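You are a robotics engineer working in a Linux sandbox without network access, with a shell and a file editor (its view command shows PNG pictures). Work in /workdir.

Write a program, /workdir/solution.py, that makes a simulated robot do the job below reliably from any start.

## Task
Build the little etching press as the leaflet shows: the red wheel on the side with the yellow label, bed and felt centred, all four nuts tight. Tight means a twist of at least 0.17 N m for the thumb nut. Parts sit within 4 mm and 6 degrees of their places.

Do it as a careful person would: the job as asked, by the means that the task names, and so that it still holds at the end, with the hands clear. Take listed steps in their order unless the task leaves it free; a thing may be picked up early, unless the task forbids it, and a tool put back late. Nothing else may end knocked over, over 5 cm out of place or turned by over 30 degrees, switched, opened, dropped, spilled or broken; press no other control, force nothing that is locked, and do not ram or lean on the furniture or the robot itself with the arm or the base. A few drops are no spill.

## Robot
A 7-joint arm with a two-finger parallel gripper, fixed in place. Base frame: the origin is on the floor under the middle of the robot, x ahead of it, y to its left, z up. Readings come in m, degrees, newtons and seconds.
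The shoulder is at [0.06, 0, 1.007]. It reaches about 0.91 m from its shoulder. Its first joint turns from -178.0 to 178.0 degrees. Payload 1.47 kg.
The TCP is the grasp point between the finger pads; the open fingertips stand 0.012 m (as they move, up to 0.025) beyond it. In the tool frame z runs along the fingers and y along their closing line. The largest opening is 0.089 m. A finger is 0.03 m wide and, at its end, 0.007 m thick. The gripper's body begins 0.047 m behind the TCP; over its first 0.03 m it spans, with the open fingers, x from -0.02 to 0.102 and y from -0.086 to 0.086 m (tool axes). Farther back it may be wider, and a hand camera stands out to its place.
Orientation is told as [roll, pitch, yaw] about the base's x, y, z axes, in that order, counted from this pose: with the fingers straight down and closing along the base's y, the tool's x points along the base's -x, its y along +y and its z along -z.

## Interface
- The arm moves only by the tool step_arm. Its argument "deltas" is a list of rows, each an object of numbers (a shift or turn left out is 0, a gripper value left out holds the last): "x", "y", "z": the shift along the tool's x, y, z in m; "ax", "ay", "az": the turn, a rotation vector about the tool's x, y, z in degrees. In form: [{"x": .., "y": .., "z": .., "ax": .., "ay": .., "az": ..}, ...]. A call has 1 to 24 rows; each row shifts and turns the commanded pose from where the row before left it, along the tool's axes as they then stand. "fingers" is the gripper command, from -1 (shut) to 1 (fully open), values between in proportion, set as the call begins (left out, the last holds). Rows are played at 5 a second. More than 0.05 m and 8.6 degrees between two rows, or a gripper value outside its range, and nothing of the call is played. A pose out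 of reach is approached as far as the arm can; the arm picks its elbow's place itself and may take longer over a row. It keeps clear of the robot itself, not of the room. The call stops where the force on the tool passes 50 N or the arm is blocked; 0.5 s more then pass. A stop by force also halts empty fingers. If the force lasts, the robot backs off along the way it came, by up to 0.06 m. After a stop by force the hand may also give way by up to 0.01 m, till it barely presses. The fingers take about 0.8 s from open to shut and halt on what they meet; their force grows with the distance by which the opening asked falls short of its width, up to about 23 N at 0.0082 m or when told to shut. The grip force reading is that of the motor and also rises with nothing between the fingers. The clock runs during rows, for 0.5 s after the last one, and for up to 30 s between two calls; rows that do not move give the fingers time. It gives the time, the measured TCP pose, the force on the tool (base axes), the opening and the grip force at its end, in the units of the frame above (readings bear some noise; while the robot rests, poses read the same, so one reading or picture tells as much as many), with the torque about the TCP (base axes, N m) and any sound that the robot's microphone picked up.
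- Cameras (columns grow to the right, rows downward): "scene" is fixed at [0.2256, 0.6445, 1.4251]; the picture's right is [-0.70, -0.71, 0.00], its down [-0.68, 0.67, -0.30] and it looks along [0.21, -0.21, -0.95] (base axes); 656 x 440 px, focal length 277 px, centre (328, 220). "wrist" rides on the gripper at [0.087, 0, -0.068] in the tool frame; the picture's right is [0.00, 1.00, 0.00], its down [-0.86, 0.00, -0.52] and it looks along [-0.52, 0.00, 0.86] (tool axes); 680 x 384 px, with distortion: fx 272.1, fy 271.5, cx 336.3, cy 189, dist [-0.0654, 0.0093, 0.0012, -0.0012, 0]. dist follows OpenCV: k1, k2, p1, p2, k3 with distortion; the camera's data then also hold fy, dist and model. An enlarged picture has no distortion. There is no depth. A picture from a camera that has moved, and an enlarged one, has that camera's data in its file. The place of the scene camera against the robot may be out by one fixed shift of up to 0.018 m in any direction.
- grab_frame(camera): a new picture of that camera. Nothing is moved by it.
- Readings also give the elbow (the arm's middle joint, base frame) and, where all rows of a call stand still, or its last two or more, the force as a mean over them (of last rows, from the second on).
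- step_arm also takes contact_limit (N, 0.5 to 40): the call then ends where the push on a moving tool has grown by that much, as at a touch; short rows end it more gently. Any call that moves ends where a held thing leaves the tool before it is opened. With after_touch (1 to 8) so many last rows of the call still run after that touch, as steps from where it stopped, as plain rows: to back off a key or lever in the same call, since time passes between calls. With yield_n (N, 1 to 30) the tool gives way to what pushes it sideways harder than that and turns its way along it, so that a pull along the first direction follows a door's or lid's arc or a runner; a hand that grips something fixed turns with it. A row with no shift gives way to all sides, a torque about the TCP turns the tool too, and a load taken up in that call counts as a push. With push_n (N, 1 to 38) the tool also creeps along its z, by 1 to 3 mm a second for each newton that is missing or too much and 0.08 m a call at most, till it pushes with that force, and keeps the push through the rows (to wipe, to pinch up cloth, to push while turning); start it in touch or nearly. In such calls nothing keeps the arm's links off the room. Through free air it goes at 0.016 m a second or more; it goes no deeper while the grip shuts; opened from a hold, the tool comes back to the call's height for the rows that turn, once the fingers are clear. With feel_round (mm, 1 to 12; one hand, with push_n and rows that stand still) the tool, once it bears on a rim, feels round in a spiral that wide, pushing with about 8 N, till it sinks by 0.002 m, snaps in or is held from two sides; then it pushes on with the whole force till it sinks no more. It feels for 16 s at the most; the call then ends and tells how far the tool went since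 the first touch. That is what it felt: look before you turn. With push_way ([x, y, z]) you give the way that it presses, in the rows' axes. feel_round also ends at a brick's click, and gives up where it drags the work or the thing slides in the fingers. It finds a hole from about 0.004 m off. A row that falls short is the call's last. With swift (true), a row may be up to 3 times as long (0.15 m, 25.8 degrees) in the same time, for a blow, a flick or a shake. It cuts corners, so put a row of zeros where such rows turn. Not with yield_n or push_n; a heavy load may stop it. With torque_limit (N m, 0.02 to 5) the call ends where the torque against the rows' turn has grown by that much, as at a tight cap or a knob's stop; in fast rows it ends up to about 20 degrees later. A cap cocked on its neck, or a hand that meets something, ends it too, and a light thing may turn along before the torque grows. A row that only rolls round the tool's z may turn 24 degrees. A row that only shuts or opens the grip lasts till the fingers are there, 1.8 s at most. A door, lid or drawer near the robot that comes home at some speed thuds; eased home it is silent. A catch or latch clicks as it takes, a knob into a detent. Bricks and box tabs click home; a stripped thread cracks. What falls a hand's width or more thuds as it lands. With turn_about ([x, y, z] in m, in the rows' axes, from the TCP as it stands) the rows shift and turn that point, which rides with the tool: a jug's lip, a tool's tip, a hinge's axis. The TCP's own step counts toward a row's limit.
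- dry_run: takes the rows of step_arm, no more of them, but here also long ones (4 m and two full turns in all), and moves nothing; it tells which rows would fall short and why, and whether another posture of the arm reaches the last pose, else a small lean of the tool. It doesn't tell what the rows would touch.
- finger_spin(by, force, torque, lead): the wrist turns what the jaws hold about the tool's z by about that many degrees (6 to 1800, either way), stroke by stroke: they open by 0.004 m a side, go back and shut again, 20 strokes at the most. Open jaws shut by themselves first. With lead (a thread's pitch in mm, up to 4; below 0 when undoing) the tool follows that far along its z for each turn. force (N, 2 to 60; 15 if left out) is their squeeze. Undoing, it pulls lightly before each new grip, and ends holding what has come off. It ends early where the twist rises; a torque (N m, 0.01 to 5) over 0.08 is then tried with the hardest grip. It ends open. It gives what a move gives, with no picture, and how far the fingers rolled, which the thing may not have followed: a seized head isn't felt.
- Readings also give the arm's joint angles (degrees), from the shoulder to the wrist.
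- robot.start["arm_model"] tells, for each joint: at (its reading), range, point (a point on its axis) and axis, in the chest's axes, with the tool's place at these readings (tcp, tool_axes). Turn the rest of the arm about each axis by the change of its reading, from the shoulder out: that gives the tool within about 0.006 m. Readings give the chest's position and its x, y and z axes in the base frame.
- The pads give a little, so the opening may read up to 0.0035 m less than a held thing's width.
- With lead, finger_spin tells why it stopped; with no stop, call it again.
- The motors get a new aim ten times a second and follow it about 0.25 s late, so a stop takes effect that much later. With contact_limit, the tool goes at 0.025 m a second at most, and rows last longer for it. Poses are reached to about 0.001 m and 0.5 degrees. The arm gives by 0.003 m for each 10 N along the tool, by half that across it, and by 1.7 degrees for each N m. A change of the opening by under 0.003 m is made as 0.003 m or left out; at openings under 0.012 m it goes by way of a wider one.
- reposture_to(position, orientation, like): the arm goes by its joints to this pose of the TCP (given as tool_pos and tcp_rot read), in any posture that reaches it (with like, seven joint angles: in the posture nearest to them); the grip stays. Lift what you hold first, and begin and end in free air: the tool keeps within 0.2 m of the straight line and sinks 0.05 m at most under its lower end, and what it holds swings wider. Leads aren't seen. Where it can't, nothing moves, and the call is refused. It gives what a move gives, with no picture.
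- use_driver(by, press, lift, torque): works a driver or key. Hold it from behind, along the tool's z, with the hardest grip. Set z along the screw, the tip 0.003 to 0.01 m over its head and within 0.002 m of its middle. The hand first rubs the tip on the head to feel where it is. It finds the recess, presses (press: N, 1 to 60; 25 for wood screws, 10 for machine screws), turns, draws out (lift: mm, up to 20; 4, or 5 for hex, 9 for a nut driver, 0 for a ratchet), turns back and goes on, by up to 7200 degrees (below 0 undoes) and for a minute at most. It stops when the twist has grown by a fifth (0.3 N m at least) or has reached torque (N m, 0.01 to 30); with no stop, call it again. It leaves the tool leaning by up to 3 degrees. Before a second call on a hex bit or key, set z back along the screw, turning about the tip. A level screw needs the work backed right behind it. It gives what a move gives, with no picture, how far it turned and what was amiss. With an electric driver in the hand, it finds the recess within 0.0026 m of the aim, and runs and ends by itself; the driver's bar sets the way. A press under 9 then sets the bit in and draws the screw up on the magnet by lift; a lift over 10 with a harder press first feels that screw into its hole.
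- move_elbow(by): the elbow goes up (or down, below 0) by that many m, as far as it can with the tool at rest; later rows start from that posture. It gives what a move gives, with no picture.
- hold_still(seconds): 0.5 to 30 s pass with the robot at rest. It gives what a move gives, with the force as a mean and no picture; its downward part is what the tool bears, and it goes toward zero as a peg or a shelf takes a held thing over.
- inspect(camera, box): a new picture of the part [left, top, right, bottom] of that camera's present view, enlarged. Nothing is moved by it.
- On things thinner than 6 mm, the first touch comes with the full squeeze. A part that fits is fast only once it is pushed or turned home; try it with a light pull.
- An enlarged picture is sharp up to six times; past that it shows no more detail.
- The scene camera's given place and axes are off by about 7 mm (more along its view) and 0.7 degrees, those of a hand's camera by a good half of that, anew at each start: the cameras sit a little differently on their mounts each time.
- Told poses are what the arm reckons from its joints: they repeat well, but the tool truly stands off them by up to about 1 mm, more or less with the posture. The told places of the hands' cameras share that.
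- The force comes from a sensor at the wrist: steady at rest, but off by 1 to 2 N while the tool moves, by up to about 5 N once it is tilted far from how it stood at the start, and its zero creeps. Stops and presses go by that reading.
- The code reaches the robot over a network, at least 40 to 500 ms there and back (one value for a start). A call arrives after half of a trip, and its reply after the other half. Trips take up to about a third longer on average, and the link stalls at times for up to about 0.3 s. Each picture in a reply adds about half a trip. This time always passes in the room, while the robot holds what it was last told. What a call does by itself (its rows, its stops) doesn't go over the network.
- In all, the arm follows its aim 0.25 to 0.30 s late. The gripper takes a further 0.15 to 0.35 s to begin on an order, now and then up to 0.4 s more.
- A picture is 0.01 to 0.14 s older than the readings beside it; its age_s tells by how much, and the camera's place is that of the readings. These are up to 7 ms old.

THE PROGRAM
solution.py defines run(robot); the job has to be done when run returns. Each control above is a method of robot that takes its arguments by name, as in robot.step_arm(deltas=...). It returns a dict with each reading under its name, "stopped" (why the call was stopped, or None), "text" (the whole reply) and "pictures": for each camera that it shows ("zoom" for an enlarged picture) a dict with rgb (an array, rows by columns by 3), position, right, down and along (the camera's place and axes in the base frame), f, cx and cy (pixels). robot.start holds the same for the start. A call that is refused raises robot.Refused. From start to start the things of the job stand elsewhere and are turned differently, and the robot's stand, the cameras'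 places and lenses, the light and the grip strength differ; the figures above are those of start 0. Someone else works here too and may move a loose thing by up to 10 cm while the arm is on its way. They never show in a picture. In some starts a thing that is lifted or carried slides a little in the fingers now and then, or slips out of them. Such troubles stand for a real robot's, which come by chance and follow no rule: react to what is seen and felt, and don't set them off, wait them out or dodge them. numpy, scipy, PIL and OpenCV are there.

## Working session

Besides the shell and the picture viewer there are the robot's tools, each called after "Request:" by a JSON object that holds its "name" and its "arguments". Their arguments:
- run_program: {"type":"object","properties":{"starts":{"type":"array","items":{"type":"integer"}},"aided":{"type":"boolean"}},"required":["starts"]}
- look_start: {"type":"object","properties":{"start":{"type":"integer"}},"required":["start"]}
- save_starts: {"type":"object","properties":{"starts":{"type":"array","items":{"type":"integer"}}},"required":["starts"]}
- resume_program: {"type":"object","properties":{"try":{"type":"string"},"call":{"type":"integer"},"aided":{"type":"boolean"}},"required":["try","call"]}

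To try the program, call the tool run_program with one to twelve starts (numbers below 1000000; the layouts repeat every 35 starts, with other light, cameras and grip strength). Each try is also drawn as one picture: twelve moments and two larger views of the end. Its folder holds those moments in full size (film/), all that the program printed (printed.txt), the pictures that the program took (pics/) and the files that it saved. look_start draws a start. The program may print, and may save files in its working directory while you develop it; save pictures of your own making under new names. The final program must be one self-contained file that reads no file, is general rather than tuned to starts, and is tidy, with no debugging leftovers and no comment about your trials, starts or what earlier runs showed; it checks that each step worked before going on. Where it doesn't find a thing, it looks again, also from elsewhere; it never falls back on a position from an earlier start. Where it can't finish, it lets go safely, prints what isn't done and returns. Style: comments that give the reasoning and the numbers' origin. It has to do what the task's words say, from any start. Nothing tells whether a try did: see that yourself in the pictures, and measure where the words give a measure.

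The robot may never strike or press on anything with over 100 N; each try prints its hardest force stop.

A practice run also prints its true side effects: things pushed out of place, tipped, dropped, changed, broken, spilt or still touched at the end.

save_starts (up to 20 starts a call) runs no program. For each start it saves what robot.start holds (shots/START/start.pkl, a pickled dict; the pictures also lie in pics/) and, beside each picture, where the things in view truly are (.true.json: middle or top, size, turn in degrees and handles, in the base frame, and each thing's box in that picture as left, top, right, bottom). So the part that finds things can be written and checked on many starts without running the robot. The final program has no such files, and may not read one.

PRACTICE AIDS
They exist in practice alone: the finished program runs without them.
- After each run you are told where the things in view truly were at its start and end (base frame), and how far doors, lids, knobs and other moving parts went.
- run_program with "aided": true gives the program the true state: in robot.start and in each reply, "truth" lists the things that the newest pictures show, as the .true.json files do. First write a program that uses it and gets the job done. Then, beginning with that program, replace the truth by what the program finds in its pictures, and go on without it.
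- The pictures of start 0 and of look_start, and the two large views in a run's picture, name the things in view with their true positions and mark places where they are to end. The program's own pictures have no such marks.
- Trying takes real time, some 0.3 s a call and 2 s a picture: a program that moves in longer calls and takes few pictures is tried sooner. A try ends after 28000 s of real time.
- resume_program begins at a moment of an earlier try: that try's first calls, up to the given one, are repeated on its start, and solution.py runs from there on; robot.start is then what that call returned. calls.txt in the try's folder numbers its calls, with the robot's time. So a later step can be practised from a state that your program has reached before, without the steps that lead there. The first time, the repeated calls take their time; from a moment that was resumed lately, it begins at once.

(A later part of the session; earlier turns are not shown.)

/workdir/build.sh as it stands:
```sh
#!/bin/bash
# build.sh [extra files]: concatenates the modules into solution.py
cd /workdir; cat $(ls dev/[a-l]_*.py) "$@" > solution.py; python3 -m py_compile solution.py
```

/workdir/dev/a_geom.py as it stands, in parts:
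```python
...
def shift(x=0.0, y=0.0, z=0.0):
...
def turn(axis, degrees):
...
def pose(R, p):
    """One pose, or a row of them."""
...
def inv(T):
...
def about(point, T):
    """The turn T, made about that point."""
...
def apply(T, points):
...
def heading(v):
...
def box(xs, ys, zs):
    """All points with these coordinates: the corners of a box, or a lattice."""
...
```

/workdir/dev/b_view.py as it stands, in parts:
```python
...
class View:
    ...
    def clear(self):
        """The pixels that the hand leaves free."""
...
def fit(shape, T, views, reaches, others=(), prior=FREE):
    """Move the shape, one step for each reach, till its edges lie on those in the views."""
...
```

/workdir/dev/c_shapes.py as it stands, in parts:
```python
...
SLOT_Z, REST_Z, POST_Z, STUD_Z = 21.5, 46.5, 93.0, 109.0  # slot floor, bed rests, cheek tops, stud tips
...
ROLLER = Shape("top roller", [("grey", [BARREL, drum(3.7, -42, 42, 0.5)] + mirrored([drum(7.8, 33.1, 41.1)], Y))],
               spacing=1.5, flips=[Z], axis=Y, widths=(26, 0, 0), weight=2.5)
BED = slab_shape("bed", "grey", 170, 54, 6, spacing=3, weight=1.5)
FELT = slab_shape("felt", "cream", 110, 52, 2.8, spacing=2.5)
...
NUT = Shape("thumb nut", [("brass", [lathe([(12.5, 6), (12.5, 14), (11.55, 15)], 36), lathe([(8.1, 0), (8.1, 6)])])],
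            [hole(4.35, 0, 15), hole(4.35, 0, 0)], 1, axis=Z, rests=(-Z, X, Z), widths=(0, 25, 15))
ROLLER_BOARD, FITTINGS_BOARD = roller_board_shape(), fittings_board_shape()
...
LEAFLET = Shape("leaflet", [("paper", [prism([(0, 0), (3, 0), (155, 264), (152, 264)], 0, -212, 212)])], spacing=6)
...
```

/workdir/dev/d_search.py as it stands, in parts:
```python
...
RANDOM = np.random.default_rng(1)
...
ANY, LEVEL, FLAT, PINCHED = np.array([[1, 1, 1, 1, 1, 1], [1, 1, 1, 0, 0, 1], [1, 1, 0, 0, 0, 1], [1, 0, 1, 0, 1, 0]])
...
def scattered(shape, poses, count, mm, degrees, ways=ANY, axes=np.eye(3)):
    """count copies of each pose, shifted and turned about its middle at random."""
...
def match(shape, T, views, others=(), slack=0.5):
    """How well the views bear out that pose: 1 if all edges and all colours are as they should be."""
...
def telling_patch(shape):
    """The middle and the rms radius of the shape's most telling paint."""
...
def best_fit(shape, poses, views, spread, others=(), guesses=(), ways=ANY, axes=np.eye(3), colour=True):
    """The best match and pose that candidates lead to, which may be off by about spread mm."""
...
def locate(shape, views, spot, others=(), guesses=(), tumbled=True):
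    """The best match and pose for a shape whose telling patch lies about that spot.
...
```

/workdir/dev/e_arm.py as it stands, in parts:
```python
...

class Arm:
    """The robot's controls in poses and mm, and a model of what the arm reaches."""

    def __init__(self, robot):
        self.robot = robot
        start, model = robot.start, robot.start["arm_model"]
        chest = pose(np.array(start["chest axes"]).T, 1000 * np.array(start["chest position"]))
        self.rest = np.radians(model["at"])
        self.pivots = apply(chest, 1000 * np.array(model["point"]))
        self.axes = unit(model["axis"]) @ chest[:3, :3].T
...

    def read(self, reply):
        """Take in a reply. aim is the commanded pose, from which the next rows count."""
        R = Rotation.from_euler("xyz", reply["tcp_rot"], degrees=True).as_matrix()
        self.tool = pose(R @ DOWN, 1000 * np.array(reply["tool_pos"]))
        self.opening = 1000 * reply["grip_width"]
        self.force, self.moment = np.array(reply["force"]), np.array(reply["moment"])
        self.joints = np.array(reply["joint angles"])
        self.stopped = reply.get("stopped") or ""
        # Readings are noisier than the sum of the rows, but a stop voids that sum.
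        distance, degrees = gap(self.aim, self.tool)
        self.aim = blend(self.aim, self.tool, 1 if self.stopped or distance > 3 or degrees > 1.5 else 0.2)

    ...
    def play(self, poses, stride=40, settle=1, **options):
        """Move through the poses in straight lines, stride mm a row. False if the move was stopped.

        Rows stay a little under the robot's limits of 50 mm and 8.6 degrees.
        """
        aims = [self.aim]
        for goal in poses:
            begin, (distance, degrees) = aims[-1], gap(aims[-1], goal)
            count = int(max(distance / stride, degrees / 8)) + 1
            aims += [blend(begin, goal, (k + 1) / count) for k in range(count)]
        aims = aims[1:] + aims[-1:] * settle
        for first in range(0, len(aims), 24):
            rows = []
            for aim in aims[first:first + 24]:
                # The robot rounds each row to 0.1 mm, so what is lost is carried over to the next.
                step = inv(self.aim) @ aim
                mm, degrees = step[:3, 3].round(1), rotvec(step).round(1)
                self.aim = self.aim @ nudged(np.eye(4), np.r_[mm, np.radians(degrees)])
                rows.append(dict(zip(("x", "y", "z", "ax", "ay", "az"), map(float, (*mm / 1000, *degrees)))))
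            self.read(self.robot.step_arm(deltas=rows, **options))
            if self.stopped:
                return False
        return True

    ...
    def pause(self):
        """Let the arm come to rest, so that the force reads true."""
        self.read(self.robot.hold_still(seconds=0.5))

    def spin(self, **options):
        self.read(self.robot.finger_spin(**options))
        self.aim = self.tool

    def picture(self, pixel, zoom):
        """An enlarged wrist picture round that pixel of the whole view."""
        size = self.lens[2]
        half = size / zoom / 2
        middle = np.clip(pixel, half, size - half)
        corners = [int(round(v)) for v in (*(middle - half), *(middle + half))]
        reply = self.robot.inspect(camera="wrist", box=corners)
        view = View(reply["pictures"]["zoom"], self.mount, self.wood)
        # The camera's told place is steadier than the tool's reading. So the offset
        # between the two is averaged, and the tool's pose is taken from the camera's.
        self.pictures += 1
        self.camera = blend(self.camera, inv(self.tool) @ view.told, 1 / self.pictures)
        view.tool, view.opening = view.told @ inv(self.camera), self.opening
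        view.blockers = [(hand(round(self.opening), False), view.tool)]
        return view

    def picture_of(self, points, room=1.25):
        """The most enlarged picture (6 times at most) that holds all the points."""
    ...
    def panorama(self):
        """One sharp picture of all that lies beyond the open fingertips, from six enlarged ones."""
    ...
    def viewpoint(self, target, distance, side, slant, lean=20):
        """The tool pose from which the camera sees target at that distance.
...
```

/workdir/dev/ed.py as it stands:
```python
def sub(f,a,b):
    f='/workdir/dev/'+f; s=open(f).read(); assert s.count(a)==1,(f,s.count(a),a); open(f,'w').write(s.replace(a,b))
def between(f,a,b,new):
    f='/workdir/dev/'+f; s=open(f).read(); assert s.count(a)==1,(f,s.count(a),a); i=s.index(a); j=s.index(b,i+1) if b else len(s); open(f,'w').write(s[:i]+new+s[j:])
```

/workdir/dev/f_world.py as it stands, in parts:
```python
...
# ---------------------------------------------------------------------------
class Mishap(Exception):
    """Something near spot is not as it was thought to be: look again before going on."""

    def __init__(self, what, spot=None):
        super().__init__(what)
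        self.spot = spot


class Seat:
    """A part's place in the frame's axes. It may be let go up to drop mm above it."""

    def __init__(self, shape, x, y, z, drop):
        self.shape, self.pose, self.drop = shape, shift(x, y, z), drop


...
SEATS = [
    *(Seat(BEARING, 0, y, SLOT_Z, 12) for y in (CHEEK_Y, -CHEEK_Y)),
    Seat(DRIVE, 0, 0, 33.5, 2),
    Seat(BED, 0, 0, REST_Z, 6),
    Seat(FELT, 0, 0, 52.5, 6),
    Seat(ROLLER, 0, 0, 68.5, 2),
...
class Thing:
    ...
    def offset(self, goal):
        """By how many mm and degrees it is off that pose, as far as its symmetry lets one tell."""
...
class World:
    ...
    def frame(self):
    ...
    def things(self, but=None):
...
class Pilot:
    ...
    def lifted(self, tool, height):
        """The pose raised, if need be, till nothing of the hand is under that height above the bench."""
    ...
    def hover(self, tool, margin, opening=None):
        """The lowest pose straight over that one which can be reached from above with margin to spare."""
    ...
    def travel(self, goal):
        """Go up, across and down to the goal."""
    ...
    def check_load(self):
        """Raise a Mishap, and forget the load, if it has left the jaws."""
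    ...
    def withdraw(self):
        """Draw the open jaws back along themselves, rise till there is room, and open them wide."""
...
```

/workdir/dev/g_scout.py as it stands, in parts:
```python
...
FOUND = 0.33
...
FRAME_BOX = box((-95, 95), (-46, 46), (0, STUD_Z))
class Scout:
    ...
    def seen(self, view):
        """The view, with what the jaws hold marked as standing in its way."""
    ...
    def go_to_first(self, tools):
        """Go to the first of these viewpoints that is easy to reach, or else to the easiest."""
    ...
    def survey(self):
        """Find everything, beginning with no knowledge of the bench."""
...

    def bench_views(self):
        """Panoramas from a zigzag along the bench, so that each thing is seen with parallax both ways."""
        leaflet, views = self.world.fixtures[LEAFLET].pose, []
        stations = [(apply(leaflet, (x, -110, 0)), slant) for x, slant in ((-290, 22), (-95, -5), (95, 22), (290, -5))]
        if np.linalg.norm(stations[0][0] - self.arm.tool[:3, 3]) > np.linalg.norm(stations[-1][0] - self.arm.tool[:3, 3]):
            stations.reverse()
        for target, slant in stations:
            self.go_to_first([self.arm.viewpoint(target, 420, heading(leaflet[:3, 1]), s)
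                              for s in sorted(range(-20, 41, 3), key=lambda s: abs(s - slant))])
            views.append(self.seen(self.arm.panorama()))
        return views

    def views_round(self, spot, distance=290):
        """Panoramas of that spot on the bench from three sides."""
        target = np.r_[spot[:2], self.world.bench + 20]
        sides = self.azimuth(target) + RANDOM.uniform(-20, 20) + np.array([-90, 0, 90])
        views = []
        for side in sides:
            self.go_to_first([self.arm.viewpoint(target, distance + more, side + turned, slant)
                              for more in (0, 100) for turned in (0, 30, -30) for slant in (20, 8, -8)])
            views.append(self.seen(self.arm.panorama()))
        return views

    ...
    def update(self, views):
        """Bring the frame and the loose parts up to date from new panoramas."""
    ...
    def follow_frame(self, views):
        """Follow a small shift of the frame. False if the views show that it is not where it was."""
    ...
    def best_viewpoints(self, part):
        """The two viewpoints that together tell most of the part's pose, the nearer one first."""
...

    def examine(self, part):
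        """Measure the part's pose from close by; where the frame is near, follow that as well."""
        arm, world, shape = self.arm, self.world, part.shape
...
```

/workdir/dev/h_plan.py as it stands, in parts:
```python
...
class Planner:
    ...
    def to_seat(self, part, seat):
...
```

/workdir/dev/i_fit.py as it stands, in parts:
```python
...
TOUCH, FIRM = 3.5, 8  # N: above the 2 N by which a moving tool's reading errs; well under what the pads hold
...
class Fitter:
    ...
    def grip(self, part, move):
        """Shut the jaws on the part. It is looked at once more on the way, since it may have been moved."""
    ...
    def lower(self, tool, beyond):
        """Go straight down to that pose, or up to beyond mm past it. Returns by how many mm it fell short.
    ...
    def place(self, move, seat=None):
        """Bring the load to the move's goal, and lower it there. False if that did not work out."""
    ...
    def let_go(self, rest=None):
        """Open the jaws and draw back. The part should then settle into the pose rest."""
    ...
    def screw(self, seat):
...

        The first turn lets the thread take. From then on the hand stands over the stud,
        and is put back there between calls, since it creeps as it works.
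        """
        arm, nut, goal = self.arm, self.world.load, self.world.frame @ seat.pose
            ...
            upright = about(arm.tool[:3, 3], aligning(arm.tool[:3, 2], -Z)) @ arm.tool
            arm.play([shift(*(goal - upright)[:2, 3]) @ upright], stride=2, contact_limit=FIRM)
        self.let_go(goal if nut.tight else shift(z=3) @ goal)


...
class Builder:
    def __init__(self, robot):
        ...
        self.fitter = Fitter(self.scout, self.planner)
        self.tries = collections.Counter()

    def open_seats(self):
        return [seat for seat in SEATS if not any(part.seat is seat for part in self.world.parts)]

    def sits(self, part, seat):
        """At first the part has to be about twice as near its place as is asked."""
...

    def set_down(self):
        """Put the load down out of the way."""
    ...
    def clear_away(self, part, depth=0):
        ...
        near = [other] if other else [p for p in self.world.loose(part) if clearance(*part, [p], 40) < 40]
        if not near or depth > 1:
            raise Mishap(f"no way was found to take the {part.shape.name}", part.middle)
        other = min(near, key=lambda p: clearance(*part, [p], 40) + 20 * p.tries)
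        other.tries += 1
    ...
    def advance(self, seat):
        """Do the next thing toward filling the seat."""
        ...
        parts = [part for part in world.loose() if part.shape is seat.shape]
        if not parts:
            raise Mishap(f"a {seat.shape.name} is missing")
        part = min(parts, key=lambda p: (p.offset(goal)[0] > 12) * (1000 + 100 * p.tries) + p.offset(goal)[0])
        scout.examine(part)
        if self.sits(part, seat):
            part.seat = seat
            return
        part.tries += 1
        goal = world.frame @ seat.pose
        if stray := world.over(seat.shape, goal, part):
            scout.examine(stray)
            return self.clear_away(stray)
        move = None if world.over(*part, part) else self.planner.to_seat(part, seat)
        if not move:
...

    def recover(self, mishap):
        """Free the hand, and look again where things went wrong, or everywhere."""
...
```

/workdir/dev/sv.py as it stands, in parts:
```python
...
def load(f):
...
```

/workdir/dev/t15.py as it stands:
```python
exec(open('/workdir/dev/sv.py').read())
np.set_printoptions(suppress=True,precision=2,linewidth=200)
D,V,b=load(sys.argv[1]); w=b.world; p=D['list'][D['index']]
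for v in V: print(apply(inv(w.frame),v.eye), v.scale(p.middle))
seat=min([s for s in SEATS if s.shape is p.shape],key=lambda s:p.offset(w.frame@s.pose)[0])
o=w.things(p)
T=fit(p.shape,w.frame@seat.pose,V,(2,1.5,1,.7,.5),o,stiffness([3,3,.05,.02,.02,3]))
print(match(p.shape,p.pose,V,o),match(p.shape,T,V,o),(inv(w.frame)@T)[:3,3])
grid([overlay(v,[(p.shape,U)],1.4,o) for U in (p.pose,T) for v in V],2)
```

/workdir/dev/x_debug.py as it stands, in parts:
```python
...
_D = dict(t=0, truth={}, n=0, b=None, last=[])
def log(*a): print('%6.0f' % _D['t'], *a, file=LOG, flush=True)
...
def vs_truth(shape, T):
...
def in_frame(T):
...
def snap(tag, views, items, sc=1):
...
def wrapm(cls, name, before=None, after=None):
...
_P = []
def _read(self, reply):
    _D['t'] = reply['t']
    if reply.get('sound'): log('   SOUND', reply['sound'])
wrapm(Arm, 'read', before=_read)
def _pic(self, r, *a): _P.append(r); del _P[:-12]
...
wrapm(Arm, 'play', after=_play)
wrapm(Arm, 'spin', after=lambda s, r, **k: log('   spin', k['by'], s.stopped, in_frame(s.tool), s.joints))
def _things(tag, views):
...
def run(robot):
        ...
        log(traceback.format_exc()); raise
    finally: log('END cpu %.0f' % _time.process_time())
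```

```bash
cd /workdir && python3 - <<'E'
exec(open('/workdir/dev/ed.py').read())
# Mishap goes before the arm, which turns refusals into it
between('f_world.py','class Mishap(Exception)','class Seat','')
sub('e_arm.py','''class Arm:
''','''class Mishap(Exception):
    """Something near spot is not as it was thought to be: look again before going on."""

    def __init__(self, what, spot=None):
        super().__init__(what)
        self.spot = spot


class Arm:
''')
sub('e_arm.py','''    def read(self, reply):''','''    def call(self, control, **arguments):
        try:
            return getattr(self.robot, control)(**arguments)
        except self.robot.Refused as refusal:
            self.aim = self.tool
            raise Mishap(f"{control} was refused ({refusal})", self.tool[:3, 3]) from None

    def read(self, reply):''')
sub('e_arm.py','self.robot.step_arm(deltas=rows','self.call("step_arm", deltas=rows')
sub('e_arm.py','self.robot.hold_still(seconds','self.call("hold_still", seconds')
sub('e_arm.py','self.robot.finger_spin(**options)','self.call("finger_spin", **options)')
sub('e_arm.py','self.robot.inspect(camera','self.call("inspect", camera')
between('g_scout.py','    def bench_views(self):','    def views_round','''    def bench_views(self, vary=0):
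        """Panoramas from a zigzag along the bench, so that each thing is seen with parallax both ways.

        With vary, the stations are moved at random, to see into what was hidden before.
        """
        leaflet, views = self.world.fixtures[LEAFLET].pose, []
        stations = [(apply(leaflet, (x + vary * RANDOM.uniform(-70, 70), -110, 0)), slant + vary * RANDOM.uniform(-15, 15))
                    for x, slant in ((-290, 22), (-95, -5), (95, 22), (290, -5))]
        if np.linalg.norm(stations[0][0] - self.arm.tool[:3, 3]) > np.linalg.norm(stations[-1][0] - self.arm.tool[:3, 3]):
            stations.reverse()
        for target, slant in stations:
            side = heading(leaflet[:3, 1]) + vary * RANDOM.uniform(-30, 30)
            self.go_to_first([self.arm.viewpoint(target, 420, side, s)
                              for s in sorted(range(-20, 41, 3), key=lambda s: abs(s - slant))])
            views.append(self.seen(self.arm.panorama()))
        return views

''')
between('g_scout.py','    def examine(self, part):',None,'''    def close_views(self, part):
        """Two close views of the part's place. Where the frame is near, that is followed as well."""
        arm, world, shape = self.arm, self.world, part.shape
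        close, wide = [], []
        for tool in self.best_viewpoints(part):
            self.pilot.travel(tool)
            close.append(arm.picture_of(apply(part.pose, box(*zip(shape.low - 10, shape.high + 10))), 1.1))
            if (np.abs(apply(inv(world.frame), part.middle)[:2]) < (95, 50)).all():
                wide.append(arm.picture_of(apply(world.frame, FRAME_BOX), 1))
        if not self.follow_frame(wide):
            raise Mishap("the frame has moved", world.frame[:3, 3])
        return close

    def refute(self, part):
        self.world.parts.remove(part)
        self.refuted.append(part)

    def examine(self, part):
        """Measure a loose part's pose from close by."""
        shape, views, others = part.shape, self.close_views(part), self.world.things(part)
        score, T = locate(shape, views, apply(part.pose, telling_patch(shape)[0]), others, [part.pose])
        if score < FOUND:
            self.refute(part)
            raise Mishap(f"the {shape.name} is not where it was", part.middle)
        # Upside down a part may have much the same outline, so that is given a fair try.
        upset = fit(shape, T @ about(shape.middle, turn(X, 180)), views, (1, 0.7, 0.5, 0.4), others)
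        part.pose, part.score = max((T, upset), key=lambda T: match(shape, T, views, others, 0.25)), score

    def follow_slabs(self, slabs):
        """See where the bed and the felt now lie in the frame. They can only have slid."""
        views = self.close_views(slabs[0])
        for slab in slabs:
            poses = scattered(slab.shape, slab.pose[None], 4000, 10, 3, FLAT)
            slab.pose = best_fit(slab.shape, poses, views, 2, self.world.things(slab), [slab.pose], FLAT)[1]


''')
sub('i_fit.py','''        and is put back there between calls, since it creeps as it works.
''','''        and is put back there between calls, since it creeps sideways and down as it works.
''')
sub('i_fit.py','''            arm.play([shift(*(goal - upright)[:2, 3]) @ upright], stride=2, contact_limit=FIRM)
''','''            upright[:3, 3] = *goal[:2, 3], max(upright[2, 3], (goal @ inv(nut.pose))[2, 3] + 1.5)
            arm.play([upright], stride=2, contact_limit=FIRM)
''')
between('i_fit.py','    def sits(self, part, seat):','    def set_down','''    def sits(self, part, seat, share):
        """Whether the part is in its place, using that share of the 4 mm and 6 degrees allowed."""
        distance, degrees = part.offset(self.world.frame @ seat.pose)
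        return distance < 4 * share and degrees < 6 * share and (part.tight or part.shape is not NUT)

''')
sub('i_fit.py','''        if self.sits(part, seat):
''','''        # At first the part has to be well inside what is allowed, since the measure may be 1 mm off.
        if self.sits(part, seat, min(0.6 + 0.04 * part.tries, 0.9)):
''')
sub('i_fit.py','''            part.seat = seat
            return
''','''            part.seat = seat
            self.doubt = seat.shape is ROLLER or seat is SEATS[-1]
            return
''')
sub('i_fit.py','''        if not near or depth > 1:
            raise Mishap(f"no way was found to take the {part.shape.name}", part.middle)
''','''        if not near or depth > (4 if other else 1):
            raise Mishap(f"no way was found to take the {part.shape.name}", part.middle)
''')
sub('i_fit.py','''        if not parts:
            raise Mishap(f"a {seat.shape.name} is missing")
''','''        if not parts:
            if self.tries[seat] % 3 == 0:  # what a poor view has refuted gets another chance
                scout.refuted.clear()
            raise Mishap(f"a {seat.shape.name} is missing", world.frame[:3, 3] if self.tries[seat] % 3 == 2 else None)
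''')
sub('i_fit.py','''        part.tries += 1
        goal = world.frame @ seat.pose
''','''        part.tries += 1
        if part.tries % 5 == 0:
            scout.refute(part)
            raise Mishap(f"what was taken for the {part.shape.name} may be something else")
        goal = world.frame @ seat.pose
''')
between('i_fit.py','    def recover(self, mishap):',None,'''    def recheck(self):
        """Look whether the bed and the felt, which lie loose, are still centred.

        If one is not, it has to be done again, with all that lies on it.
        """
        seated = sorted((part for part in self.world.parts if part.seat), key=lambda part: SEATS.index(part.seat))
        slabs = [part for part in seated if part.shape in (BED, FELT)]
        if slabs:
            self.scout.follow_slabs(slabs)
        shifted = next((slab for slab in slabs if not self.sits(slab, slab.seat, 0.9)), None)
        if shifted and any(part.tight for part in seated):
            self.faults.add(f"centring the {shifted.shape.name}")
        elif shifted:
            for part in seated[seated.index(shifted):]:
                part.seat = None
        self.doubt = False

    def recover(self, mishap):
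        """Free the hand, and look again where things went wrong, or everywhere."""
        world, scout = self.world, self.scout
        with contextlib.suppress(Mishap):
            self.pilot.check_load()
        if world.load:
            self.arm.play([self.pilot.hover(self.arm.aim, 12)], stride=4, contact_limit=15)
        else:
            self.pilot.withdraw()
        if FITTINGS_BOARD not in world.fixtures:
            return scout.survey()
        if mishap.spot is None:
            scout.update(scout.bench_views(vary=1))
        else:
            scout.update(scout.views_round(mishap.spot))
            self.doubt |= bool(np.linalg.norm((mishap.spot - world.frame[:3, 3])[:2]) < 140)
        if world.load:
            self.set_down()

    def build(self):
        """Fill the seats in their order, giving each up to 20 tries."""
        mishap = None
        while (seats := self.open_seats()) or self.doubt:
            seat = seats[0] if seats else None
            self.tries[seat] += 1
            if self.tries[seat] > 20:
                return
            try:
                if mishap:
                    self.recover(mishap)
                elif FITTINGS_BOARD not in self.world.fixtures:
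                    self.scout.survey()
                mishap = None
                if self.doubt:
                    self.recheck()
                if seats := self.open_seats():
                    self.advance(seats[0])
            except Mishap as new:
                print(f"Looking again: {new}.")
                mishap = new

    def finish(self):
        """Leave the hand empty and well clear."""
        arm, world = self.arm, self.world
        with contextlib.suppress(Mishap):
            if world.load:
                self.set_down()
        with contextlib.suppress(Mishap):
            if world.load:  # then it goes down on whatever lies under the hand
                self.fitter.lower(shift(z=world.bench - arm.aim[2, 3]) @ arm.aim, 0)
                self.fitter.let_go()
        with contextlib.suppress(Mishap):
            self.pilot.withdraw()
            arm.play([self.pilot.lifted(arm.aim, STUD_Z + 50)], stride=10, contact_limit=FIRM)


def run(robot):
    builder = Builder(robot)
    try:
        builder.build()
    finally:
        builder.finish()
    left = [f"fitting a {seat.shape.name}" for seat in builder.open_seats()] + sorted(builder.faults)
    print("Not done: " + ", ".join(left) + "." if left else "The press is built.")
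''')
sub('i_fit.py','''        self.tries = collections.Counter()
''','''        self.tries = collections.Counter()
        self.doubt = False  # whether the bed or the felt may have been shifted since they were last seen
        self.faults = set()
''')
sub('x_debug.py',"""    if reply.get('sound'): log('   SOUND', reply['sound'])
""","""    _D['text'] = reply['text']
    for line in reply['text'].splitlines():
        if any(k in line.lower() for k in ('sound', 'heard', 'thud', 'crack', 'click')): log('   SOUND', line)
""")
sub('x_debug.py',"""s.stopped, in_frame(s.tool), s.joints))""","""s.stopped, in_frame(s.tool), s.joints, [l for l in _D['text'].splitlines() if 'roll' in l][:1]))
wrapm(Scout, 'follow_slabs', after=lambda s, r, slabs: ([log('  slab', p.shape.name, in_frame(p.pose), vs_truth(p.shape, p.pose)) for p in slabs], snap('slabs', _P[-4::2], slabs)))
wrapm(Scout, 'close_views')
_finish = Builder.finish
def _retest(self):
    if TEST_NUTS and not self.open_seats():
        for nut in [p for p in self.world.parts if p.shape is NUT]:
            seat = nut.seat; nut.seat = None
            self.scout.examine(nut); self.fitter.grip(nut, self.planner.to_seat(nut, seat))
            self.arm.spin(by=90, force=15, torque=0.17, lead=1.0); log(_D['text'])
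            self.fitter.let_go(self.world.frame @ seat.pose); nut.seat = seat
    _finish(self)
Builder.finish = _retest
TEST_NUTS = True""")
sub('x_debug.py',"""    finally: log('END cpu %.0f' % _time.process_time())""","""    finally: log('END cpu %.0f' % _time.process_time(), 'MB', __import__('resource').getrusage(0).ru_maxrss // 1024)""")
E
python3 dev/t15.py 'runs/012_start10/d019*'
cat > dev/t17.py <<'E'
exec(open('/workdir/dev/sv.py').read())
np.set_printoptions(suppress=True,precision=2,linewidth=200)
for f in sorted(glob.glob(sys.argv[1])):
    D,V,b=load(f); w=b.world; p=D['list'][D['index']]; old=p.pose; t0=time.time()
    b.scout.close_views=lambda part:V
    try: b.scout.examine(p)
    except Mishap as m: print(f,m); continue
    print(f[5:],'%.2f'%p.score,np.array(p.offset(old)),(inv(w.frame)@p.pose)[:3,3],'%.1fs'%(time.time()-t0),flush=True)
E
python3 dev/t17.py 'runs/012_start10/d*_ex_*' & python3 dev/t17.py 'runs/012_start11/d06*_ex_*'; wait
```

```text
[-154.79   49.08  224.54] 2.5696226482250335
[153.94  50.91 225.25] 2.601788611184525
0.5763975270232877 0.5532849242587189 [-0.14  0.12 52.49]
012_start11/d061_ex_thumbnut.pkl 0.44 [0.62 2.08] [ 61.27 -29.55   8.08] 1.2s
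012_start10/d003_ex_bearing.pkl 0.82 [0.   0.02] [235.85 -64.89   6.93] 1.7s
012_start11/d064_ex_thumbnut.pkl 0.36 [0.09 1.22] [ 59.13 -28.21   9.76] 1.1s
012_start10/d005_ex_bearing.pkl 0.79 [0.   0.01] [162.84 -45.5    6.76] 1.4s
012_start11/d067_ex_thumbnut.pkl 0.44 [0.18 0.4 ] [ 62.24 -31.43   5.59] 1.1s
012_start10/d007_ex_bearing.pkl 0.74 [0. 0.] [ 0.24 36.86 21.19] 1.3s
012_start10/d008_ex_bearing.pkl 0.81 [0.   0.02] [291.67 -10.36   7.34] 1.2s
012_start10/d010_ex_bearing.pkl 0.75 [0.01 0.01] [  0.18 -37.28  21.41] 1.2s
012_start10/d011_ex_driveroller.pkl 0.59 [0.02 0.02] [-155.43  -73.18   37.67] 2.5s
012_start10/d013_ex_driveroller.pkl 0.53 [0.01 0.01] [ 0.45  0.5  33.31] 1.7s
012_start10/d014_ex_bed.pkl 0.55 [0.08 0.1 ] [-281.44   -0.19   21.94] 1.3s
012_start10/d016_ex_bed.pkl 0.65 [0.05 0.09] [ 0.88 -0.14 52.3 ] 1.4s
012_start10/d017_ex_felt.pkl 0.74 [0. 0.] [-300.88 -107.6    18.96] 1.3s
012_start10/d019_ex_felt.pkl 0.66 [2.57 1.33] [ 0.07 -1.27 54.78] 1.4s
012_start10/d022_ex_felt.pkl 0.60 [0.02 0.03] [ 0.55 -1.29 52.34] 1.4s
012_start10/d023_ex_toproller.pkl 0.58 [0.01 0.03] [-209.37  -98.7    29.42] 1.8s
012_start10/d025_ex_toproller.pkl 0.66 [0.03 0.13] [ 0.27  0.18 68.41] 1.5s
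012_start10/d026_ex_pressureblock.pkl 0.75 [0.01 0.01] [234.58  67.94   7.82] 1.2s
012_start10/d028_ex_pressureblock.pkl 0.86 [0.   0.02] [402.36  21.43  -0.49] 1.1s
012_start10/d030_ex_pressureblock.pkl 0.85 [0.01 0.04] [ 0.27 37.18 76.1 ] 1.3s
012_start10/d031_ex_pressureblock.pkl 0.78 [0.   0.03] [310.91 -38.01  16.13] 1.1s
012_start10/d033_ex_pressureblock.pkl 0.84 [0. 0.] [326.24 -38.5    7.46] 1.1s
012_start10/d035_ex_pressureblock.pkl 0.87 [0.01 0.04] [  0.05 -36.81  76.  ] 1.4s
012_start10/d036_ex_yokebar.pkl 0.68 [0.05 0.66] [185.88  26.82  24.42] 1.2s
012_start10/d038_ex_yokebar.pkl 0.79 [0.01 0.  ] [  0.27  36.63 100.75] 1.4s
012_start10/d039_ex_yokebar.pkl 0.67 [0. 0.] [291.7   31.37  24.55] 1.2s
012_start10/d042_ex_yokebar.pkl 0.73 [0.01 0.  ] [  0.94 -36.5  100.85] 1.4s
012_start10/d043_ex_thumbnut.pkl 0.75 [0.   0.03] [ 134.11 -130.47    5.81] 1.1s
012_start10/d045_ex_thumbnut.pkl 0.84 [0.01 0.  ] [ 26.74  36.93 100.79] 1.2s
012_start10/d046_ex_thumbnut.pkl 0.82 [0.01 0.  ] [ 217.71 -103.69    7.62] 1.0s
012_start10/d048_ex_thumbnut.pkl 0.80 [0.01 0.  ] [-26.96 -36.8  100.84] 1.1s
012_start10/d049_ex_thumbnut.pkl 0.82 [0. 0.] [ 271.9  -100.81    7.73] 1.0s
012_start10/d051_ex_thumbnut.pkl 0.84 [0.01 0.  ] [ 26.75 -36.99 101.  ] 1.2s
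012_start10/d052_ex_thumbnut.pkl 0.74 [0.01 0.  ] [414.92 -61.9   -0.26] 1.0s
012_start10/d054_ex_thumbnut.pkl 0.86 [0.01 0.  ] [-27.26  36.83 100.75] 1.2s
```

```bash
cd /workdir && ./build.sh dev/x_debug.py && rm -rf runs/011_*; (while true; do free -m | awk '/Mem/{print $3}'; sleep 10; done > /tmp/mem.log 2>&1 &) ; echo
```

```text
(no output)
```

Request:
{"name": "run_program", "arguments": {"starts": [1,3,6,9,13,14,17], "aided": true}}

```text
start 1: the program ran to its end; ended at 761 s after 411 calls; force stops 0; side effects: none; picture: runs/014_start1/film.png
truly, at the start (base frame, m): press frame middle [0.363, 0.502, 0.795], turned -46.0 degrees; drive roller middle [0.192, 0.544, 0.778], turned -48.0 degrees; press bed middle [0.183, 0.696, 0.76], turned -48.0 degrees; felt pad middle [0.071, 0.654, 0.758], turned -40.0 degrees; top roller middle [0.133, 0.618, 0.761], turned -42.0 degrees; brass bearing middle [0.419, 0.26, 0.756], turned -105.0 degrees; pressure block middle [0.456, 0.347, 0.756], turned -87.0 degrees; yoke bar middle [0.512, 0.375, 0.761], turned -45.0 degrees; brass bearing middle [0.518, 0.321, 0.756], turned 42.0 degrees; pressure block middle [0.675, 0.335, 0.748], turned 21.0 degrees; yoke bar middle [0.587, 0.3, 0.761], turned -45.0 degrees; thumb nut middle [0.399, 0.301, 0.755], turned -45.0 degrees; thumb nut middle [0.345, 0.336, 0.747], turned -151.0 degrees; thumb nut middle [0.48, 0.257, 0.755], turned -14.0 degrees; thumb nut middle [0.624, 0.217, 0.747], turned 77.0 degrees; roller board middle [0.152, 0.627, 0.756], turned -48.0 degrees
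truly, at the end (base frame, m): press frame middle [0.363, 0.502, 0.795], turned -46.0 degrees; drive roller middle [0.356, 0.494, 0.774], turned -47.0 degrees; press bed middle [0.364, 0.501, 0.79], turned -46.0 degrees; felt pad middle [0.363, 0.503, 0.794], turned -47.0 degrees; top roller middle [0.363, 0.501, 0.809], turned -46.0 degrees; pressure block middle [0.391, 0.527, 0.824], turned -46.0 degrees; yoke bar middle [0.512, 0.375, 0.761], turned -45.0 degrees; pressure block middle [0.337, 0.477, 0.824], turned -46.0 degrees; yoke bar middle [0.587, 0.3, 0.761], turned -45.0 degrees; thumb nut middle [0.399, 0.301, 0.755], turned -45.0 degrees; thumb nut middle [0.345, 0.336, 0.747], turned -151.0 degrees; thumb nut middle [0.48, 0.257, 0.755], turned -14.0 degrees; thumb nut middle [0.624, 0.217, 0.747], turned 77.0 degrees; roller board middle [0.152, 0.627, 0.756], turned -48.0 degrees; press leaflet middle [0.457, 0.639, 0.873], turned -45.0 degrees
Looking again: the yoke bar lies out of reach.
Looking again: step_arm was refused (row 1 steps farther than a row can; nothing moved).
Looking again: the yoke bar lies out of reach.
Looking again: step_arm was refused (row 1 steps farther than a row can; nothing moved).
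Looking again: the arm fell short of a pose.
Looking again: the yoke bar lies out of reach.
Looking again: step_arm was refused (row 1 steps farther than a row can; nothing moved).
Looking again: the arm fell short of a pose.

start 3: the program ran to its end; ended at 1227 s after 591 calls; force stops 0; side effects: none; picture: runs/014_start3/film.png
truly, at the start (base frame, m): press frame middle [0.371, 0.424, 0.795], turned -50.0 degrees; drive roller middle [0.223, 0.4, 0.762], turned -153.0 degrees; press bed middle [0.182, 0.634, 0.76], turned -45.0 degrees; felt pad middle [0.093, 0.587, 0.758], turned -58.0 degrees; top roller middle [0.143, 0.58, 0.765], turned -157.0 degrees; brass bearing middle [0.455, 0.291, 0.756], turned 57.0 degrees; pressure block middle [0.52, 0.201, 0.756], turned -45.0 degrees; yoke bar middle [0.512, 0.304, 0.761], turned -45.0 degrees; brass bearing middle [0.481, 0.221, 0.756], turned 88.0 degrees; pressure block middle [0.615, 0.163, 0.752], turned 136.0 degrees; yoke bar middle [0.587, 0.229, 0.761], turned -45.0 degrees; thumb nut middle [0.365, 0.284, 0.747], turned -131.0 degrees; thumb nut middle [0.437, 0.192, 0.755], turned -45.0 degrees; thumb nut middle [0.475, 0.154, 0.755], turned -45.0 degrees; thumb nut middle [0.554, 0.155, 0.755], turned -81.0 degrees; press leaflet middle [0.482, 0.56, 0.873], turned -44.0 degrees
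truly, at the end (base frame, m): press frame middle [0.371, 0.424, 0.795], turned -50.0 degrees; drive roller middle [0.362, 0.416, 0.774], turned -50.0 degrees; press bed middle [0.372, 0.422, 0.79], turned -50.0 degrees; felt pad middle [0.37, 0.425, 0.794], turned 130.0 degrees; top roller middle [0.372, 0.423, 0.809], turned 130.0 degrees; brass bearing middle [0.4, 0.447, 0.77], turned 129.0 degrees; pressure block middle [0.4, 0.447, 0.824], turned 130.0 degrees; yoke bar middle [0.399, 0.448, 0.837], turned -50.0 degrees; pressure block middle [0.343, 0.4, 0.824], turned 130.0 degrees; yoke bar middle [0.535, 0.269, 0.756], turned -92.0 degrees; thumb nut middle [0.365, 0.284, 0.747], turned -131.0 degrees; thumb nut middle [0.437, 0.192, 0.755], turned -45.0 degrees; thumb nut middle [0.475, 0.154, 0.755], turned -45.0 degrees; thumb nut middle [0.554, 0.155, 0.755], turned -81.0 degrees; press leaflet middle [0.482, 0.56, 0.873], turned -44.0 degrees; roller board middle [0.154, 0.564, 0.756], turned -45.0 degrees
Looking again: the yoke bar slipped from the jaws.
Looking again: no way was found to take the yoke bar.
Looking again: no way was found to take the yoke bar.
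Looking again: no way was found to take the yoke bar.
Looking again: no way was found to take the yoke bar.
Looking again: what was taken for the yoke bar may be something else.
Looking again: no way was found to take the yoke bar.

start 6: the program ran to its end; ended at 2306 s after 807 calls; force stops 0; side effects: none; picture: runs/014_start6/film.png
truly, at the start (base frame, m): press frame middle [0.371, 0.429, 0.795], turned -45.0 degrees; drive roller middle [0.19, 0.465, 0.778], turned -48.0 degrees; press bed middle [0.182, 0.617, 0.76], turned -48.0 degrees; felt pad middle [0.084, 0.569, 0.758], turned -48.0 degrees; top roller middle [0.146, 0.501, 0.77], turned -48.0 degrees; brass bearing middle [0.343, 0.265, 0.748], turned -166.0 degrees; pressure block middle [0.537, 0.228, 0.756], turned -152.0 degrees; yoke bar middle [0.512, 0.304, 0.761], turned -45.0 degrees; brass bearing middle [0.484, 0.237, 0.756], turned -45.0 degrees; pressure block middle [0.582, 0.088, 0.748], turned -152.0 degrees; yoke bar middle [0.587, 0.229, 0.761], turned -45.0 degrees; thumb nut middle [0.485, 0.165, 0.755], turned -40.0 degrees; thumb nut middle [0.455, 0.199, 0.755], turned 84.0 degrees; thumb nut middle [0.411, 0.311, 0.752], turned 41.0 degrees; thumb nut middle [0.643, 0.106, 0.747], turned 127.0 degrees; fittings board middle [0.5, 0.217, 0.748], turned -45.0 degrees
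truly, at the end (base frame, m): press frame middle [0.371, 0.429, 0.795], turned -44.0 degrees; drive roller middle [0.364, 0.422, 0.774], turned -44.0 degrees; press bed middle [0.369, 0.43, 0.79], turned 136.0 degrees; felt pad middle [0.369, 0.428, 0.794], turned -44.0 degrees; top roller middle [0.37, 0.427, 0.809], turned -44.0 degrees; brass bearing middle [0.396, 0.455, 0.77], turned 136.0 degrees; pressure block middle [0.396, 0.455, 0.824], turned 136.0 degrees; yoke bar middle [0.396, 0.456, 0.837], turned 135.0 degrees; pressure block middle [0.345, 0.402, 0.824], turned 136.0 degrees; yoke bar middle [0.345, 0.403, 0.837], turned -45.0 degrees; thumb nut middle [0.326, 0.422, 0.849], turned -2.0 degrees; thumb nut middle [0.416, 0.437, 0.849], turned 68.0 degrees; thumb nut middle [0.378, 0.474, 0.849], turned -166.0 degrees; thumb nut middle [0.364, 0.384, 0.849], turned -30.0 degrees; press leaflet middle [0.497, 0.535, 0.873], turned -45.0 degrees; roller board middle [0.15, 0.548, 0.756], turned -48.0 degrees
Looking again: the jaws did not get the pressure block.
Looking again: the thumb nut slipped from the jaws.
Looking again: the thumb nut is not where it was.
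The press is built.

start 9: the program ran to its end; ended at 592 s after 345 calls; force stops 0; side effects: none; picture: runs/014_start9/film.png
truly, at the start (base frame, m): press frame middle [0.329, 0.526, 0.795], turned -41.0 degrees; drive roller middle [0.171, 0.586, 0.778], turned -43.0 degrees; press bed middle [0.151, 0.737, 0.76], turned -43.0 degrees; felt pad middle [0.107, 0.634, 0.798], turned 133.0 degrees; top roller middle [0.107, 0.64, 0.761], turned -41.0 degrees; brass bearing middle [0.305, 0.366, 0.748], turned -17.0 degrees; pressure block middle [0.494, 0.295, 0.756], turned 22.0 degrees; yoke bar middle [0.477, 0.41, 0.761], turned -45.0 degrees; brass bearing middle [0.448, 0.344, 0.756], turned -45.0 degrees; pressure block middle [0.63, 0.384, 0.748], turned 87.0 degrees; yoke bar middle [0.552, 0.335, 0.761], turned -45.0 degrees; thumb nut middle [0.366, 0.37, 0.755], turned -62.0 degrees; thumb nut middle [0.402, 0.298, 0.755], turned -45.0 degrees; thumb nut middle [0.44, 0.26, 0.755], turned -45.0 degrees; thumb nut middle [0.498, 0.218, 0.755], turned -10.0 degrees; fittings board middle [0.465, 0.323, 0.748], turned -45.0 degrees
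truly, at the end (base frame, m): press frame middle [0.329, 0.526, 0.795], turned -41.0 degrees; drive roller middle [0.171, 0.585, 0.779], turned -43.0 degrees; press bed middle [0.151, 0.737, 0.76], turned -43.0 degrees; felt pad middle [0.108, 0.638, 0.798], turned 139.0 degrees; top roller middle [0.107, 0.64, 0.761], turned -41.0 degrees; brass bearing middle [0.353, 0.553, 0.77], turned 138.0 degrees; pressure block middle [0.494, 0.295, 0.756], turned 22.0 degrees; yoke bar middle [0.477, 0.41, 0.761], turned -45.0 degrees; brass bearing middle [0.305, 0.498, 0.77], turned 139.0 degrees; pressure block middle [0.63, 0.384, 0.748], turned 87.0 degrees; yoke bar middle [0.552, 0.335, 0.761], turned -45.0 degrees; thumb nut middle [0.366, 0.37, 0.755], turned -62.0 degrees; thumb nut middle [0.402, 0.298, 0.755], turned -45.0 degrees; thumb nut middle [0.44, 0.26, 0.755], turned -45.0 degrees; thumb nut middle [0.498, 0.218, 0.755], turned -10.0 degrees; roller board middle [0.125, 0.665, 0.756], turned -43.0 degrees
Looking again: the fingers met something beside the drive roller.
Looking again: the fingers met something beside the drive roller.
Looking again: the fingers met something beside the drive roller.
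Looking again: the fingers met something beside the drive roller.
Looking again: what was taken for the drive roller may be something else.
Looking again: a drive roller is missing.
Looking again: the arm fell short of a pose.
Looking again: the arm fell short of a pose.

start 13: the program ran to its end; ended at 2114 s after 688 calls; force stops 0; side effects: none; picture: runs/014_start13/film.png
truly, at the start (base frame, m): press frame middle [0.307, 0.486, 0.795], turned -43.0 degrees; drive roller middle [0.129, 0.478, 0.762], turned -145.0 degrees; press bed middle [0.111, 0.705, 0.76], turned -45.0 degrees; felt pad middle [0.02, 0.652, 0.773], turned -49.0 degrees; top roller middle [0.028, 0.572, 0.761], turned -45.0 degrees; brass bearing middle [0.347, 0.346, 0.756], turned 11.0 degrees; pressure block middle [0.506, 0.386, 0.748], turned -8.0 degrees; yoke bar middle [0.441, 0.375, 0.761], turned -45.0 degrees; brass bearing middle [0.42, 0.317, 0.756], turned 84.0 degrees; pressure block middle [0.579, 0.178, 0.748], turned -22.0 degrees; yoke bar middle [0.516, 0.3, 0.761], turned -45.0 degrees; thumb nut middle [0.268, 0.329, 0.747], turned -142.0 degrees; thumb nut middle [0.334, 0.281, 0.755], turned 27.0 degrees; thumb nut middle [0.405, 0.225, 0.755], turned -45.0 degrees; thumb nut middle [0.48, 0.133, 0.747], turned -69.0 degrees; press leaflet middle [0.385, 0.644, 0.873], turned -45.0 degrees
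truly, at the end (base frame, m): press frame middle [0.307, 0.486, 0.795], turned -43.0 degrees; drive roller middle [0.3, 0.479, 0.774], turned -43.0 degrees; press bed middle [0.306, 0.487, 0.79], turned -43.0 degrees; felt pad middle [0.307, 0.486, 0.794], turned -44.0 degrees; top roller middle [0.308, 0.487, 0.809], turned -43.0 degrees; brass bearing middle [0.332, 0.513, 0.77], turned -43.0 degrees; pressure block middle [0.281, 0.459, 0.824], turned 136.0 degrees; yoke bar middle [0.332, 0.513, 0.837], turned 136.0 degrees; pressure block middle [0.333, 0.513, 0.824], turned 137.0 degrees; yoke bar middle [0.281, 0.459, 0.837], turned -43.0 degrees; thumb nut middle [0.352, 0.494, 0.849], turned -174.0 degrees; thumb nut middle [0.262, 0.477, 0.849], turned 66.0 degrees; thumb nut middle [0.301, 0.44, 0.849], turned -4.0 degrees; thumb nut middle [0.313, 0.531, 0.849], turned 76.0 degrees; press leaflet middle [0.385, 0.644, 0.873], turned -45.0 degrees; roller board middle [0.083, 0.634, 0.756], turned -45.0 degrees
Looking again: the thumb nut slipped from the jaws.
The press is built.

start 14: the program ran to its end; ended at 2253 s after 747 calls; force stops 0; side effects: none; picture: runs/014_start14/film.png
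truly, at the start (base frame, m): press frame middle [0.376, 0.501, 0.795], turned 47.0 degrees; drive roller middle [0.231, 0.559, 0.778], turned -45.0 degrees; press bed middle [0.214, 0.71, 0.76], turned -45.0 degrees; felt pad middle [0.119, 0.656, 0.758], turned -45.0 degrees; top roller middle [0.184, 0.592, 0.77], turned -45.0 degrees; brass bearing middle [0.472, 0.275, 0.756], turned 63.0 degrees; pressure block middle [0.584, 0.327, 0.756], turned -135.0 degrees; yoke bar middle [0.547, 0.41, 0.761], turned -45.0 degrees; brass bearing middle [0.613, 0.408, 0.751], turned -41.0 degrees; pressure block middle [0.725, 0.268, 0.748], turned -24.0 degrees; yoke bar middle [0.622, 0.335, 0.761], turned -45.0 degrees; thumb nut middle [0.377, 0.369, 0.747], turned 88.0 degrees; thumb nut middle [0.505, 0.334, 0.755], turned 118.0 degrees; thumb nut middle [0.511, 0.26, 0.755], turned -45.0 degrees; thumb nut middle [0.731, 0.382, 0.747], turned -78.0 degrees; fittings board middle [0.535, 0.323, 0.748], turned -45.0 degrees
truly, at the end (base frame, m): press frame middle [0.376, 0.501, 0.795], turned 47.0 degrees; drive roller middle [0.384, 0.494, 0.774], turned 47.0 degrees; press bed middle [0.376, 0.501, 0.79], turned -133.0 degrees; felt pad middle [0.376, 0.501, 0.794], turned -133.0 degrees; top roller middle [0.375, 0.501, 0.809], turned -133.0 degrees; pressure block middle [0.349, 0.526, 0.824], turned 47.0 degrees; yoke bar middle [0.349, 0.527, 0.837], turned 47.0 degrees; pressure block middle [0.403, 0.476, 0.824], turned 47.0 degrees; yoke bar middle [0.404, 0.476, 0.837], turned -133.0 degrees; thumb nut middle [0.368, 0.546, 0.849], turned 160.0 degrees; thumb nut middle [0.385, 0.456, 0.849], turned 158.0 degrees; thumb nut middle [0.422, 0.495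, 0.849], turned -1.0 degrees; thumb nut middle [0.331, 0.506, 0.849], turned -74.0 degrees; press leaflet middle [0.525, 0.652, 0.873], turned -45.0 degrees; roller board middle [0.186, 0.639, 0.756], turned -45.0 degrees; fittings board middle [0.535, 0.323, 0.748], turned -45.0 degrees
Looking again: the pressure block slipped from the jaws.
Looking again: the thumb nut slipped from the jaws.
The press is built.

start 17: the program ran to its end; ended at 2121 s after 666 calls; force stops 0; side effects: none; picture: runs/014_start17/film.png
truly, at the start (base frame, m): press frame middle [0.489, 0.479, 0.795], turned -26.0 degrees; drive roller middle [0.339, 0.554, 0.778], turned -45.0 degrees; press bed middle [0.323, 0.705, 0.76], turned -45.0 degrees; felt pad middle [0.228, 0.652, 0.758], turned -45.0 degrees; top roller middle [0.293, 0.587, 0.77], turned -45.0 degrees; brass bearing middle [0.581, 0.374, 0.756], turned -68.0 degrees; pressure block middle [0.692, 0.276, 0.756], turned -140.0 degrees; yoke bar middle [0.653, 0.375, 0.761], turned -45.0 degrees; brass bearing middle [0.625, 0.308, 0.756], turned -45.0 degrees; pressure block middle [0.755, 0.143, 0.748], turned -161.0 degrees; yoke bar middle [0.728, 0.3, 0.761], turned -45.0 degrees; thumb nut middle [0.558, 0.336, 0.755], turned -54.0 degrees; thumb nut middle [0.528, 0.287, 0.755], turned -92.0 degrees; thumb nut middle [0.624, 0.213, 0.755], turned -107.0 degrees; thumb nut middle [0.787, 0.231, 0.747], turned 38.0 degrees; fittings board middle [0.641, 0.288, 0.748], turned -45.0 degrees
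truly, at the end (base frame, m): press frame middle [0.489, 0.479, 0.795], turned -26.0 degrees; drive roller middle [0.484, 0.469, 0.774], turned -26.0 degrees; press bed middle [0.487, 0.48, 0.79], turned 154.0 degrees; felt pad middle [0.487, 0.48, 0.794], turned 154.0 degrees; top roller middle [0.488, 0.48, 0.809], turned -26.0 degrees; brass bearing middle [0.505, 0.512, 0.77], turned -26.0 degrees; pressure block middle [0.504, 0.512, 0.824], turned 154.0 degrees; yoke bar middle [0.504, 0.512, 0.837], turned -26.0 degrees; brass bearing middle [0.472, 0.446, 0.77], turned -26.0 degrees; pressure block middle [0.472, 0.446, 0.824], turned -26.0 degrees; yoke bar middle [0.472, 0.446, 0.837], turned -26.0 degrees; thumb nut middle [0.529, 0.5, 0.849], turned -25.0 degrees; thumb nut middle [0.448, 0.457, 0.849], turned -61.0 degrees; thumb nut middle [0.497, 0.434, 0.849], turned 107.0 degrees; thumb nut middle [0.48, 0.524, 0.849], turned 177.0 degrees; press leaflet middle [0.645, 0.609, 0.873], turned -45.0 degrees
The press is built.
```

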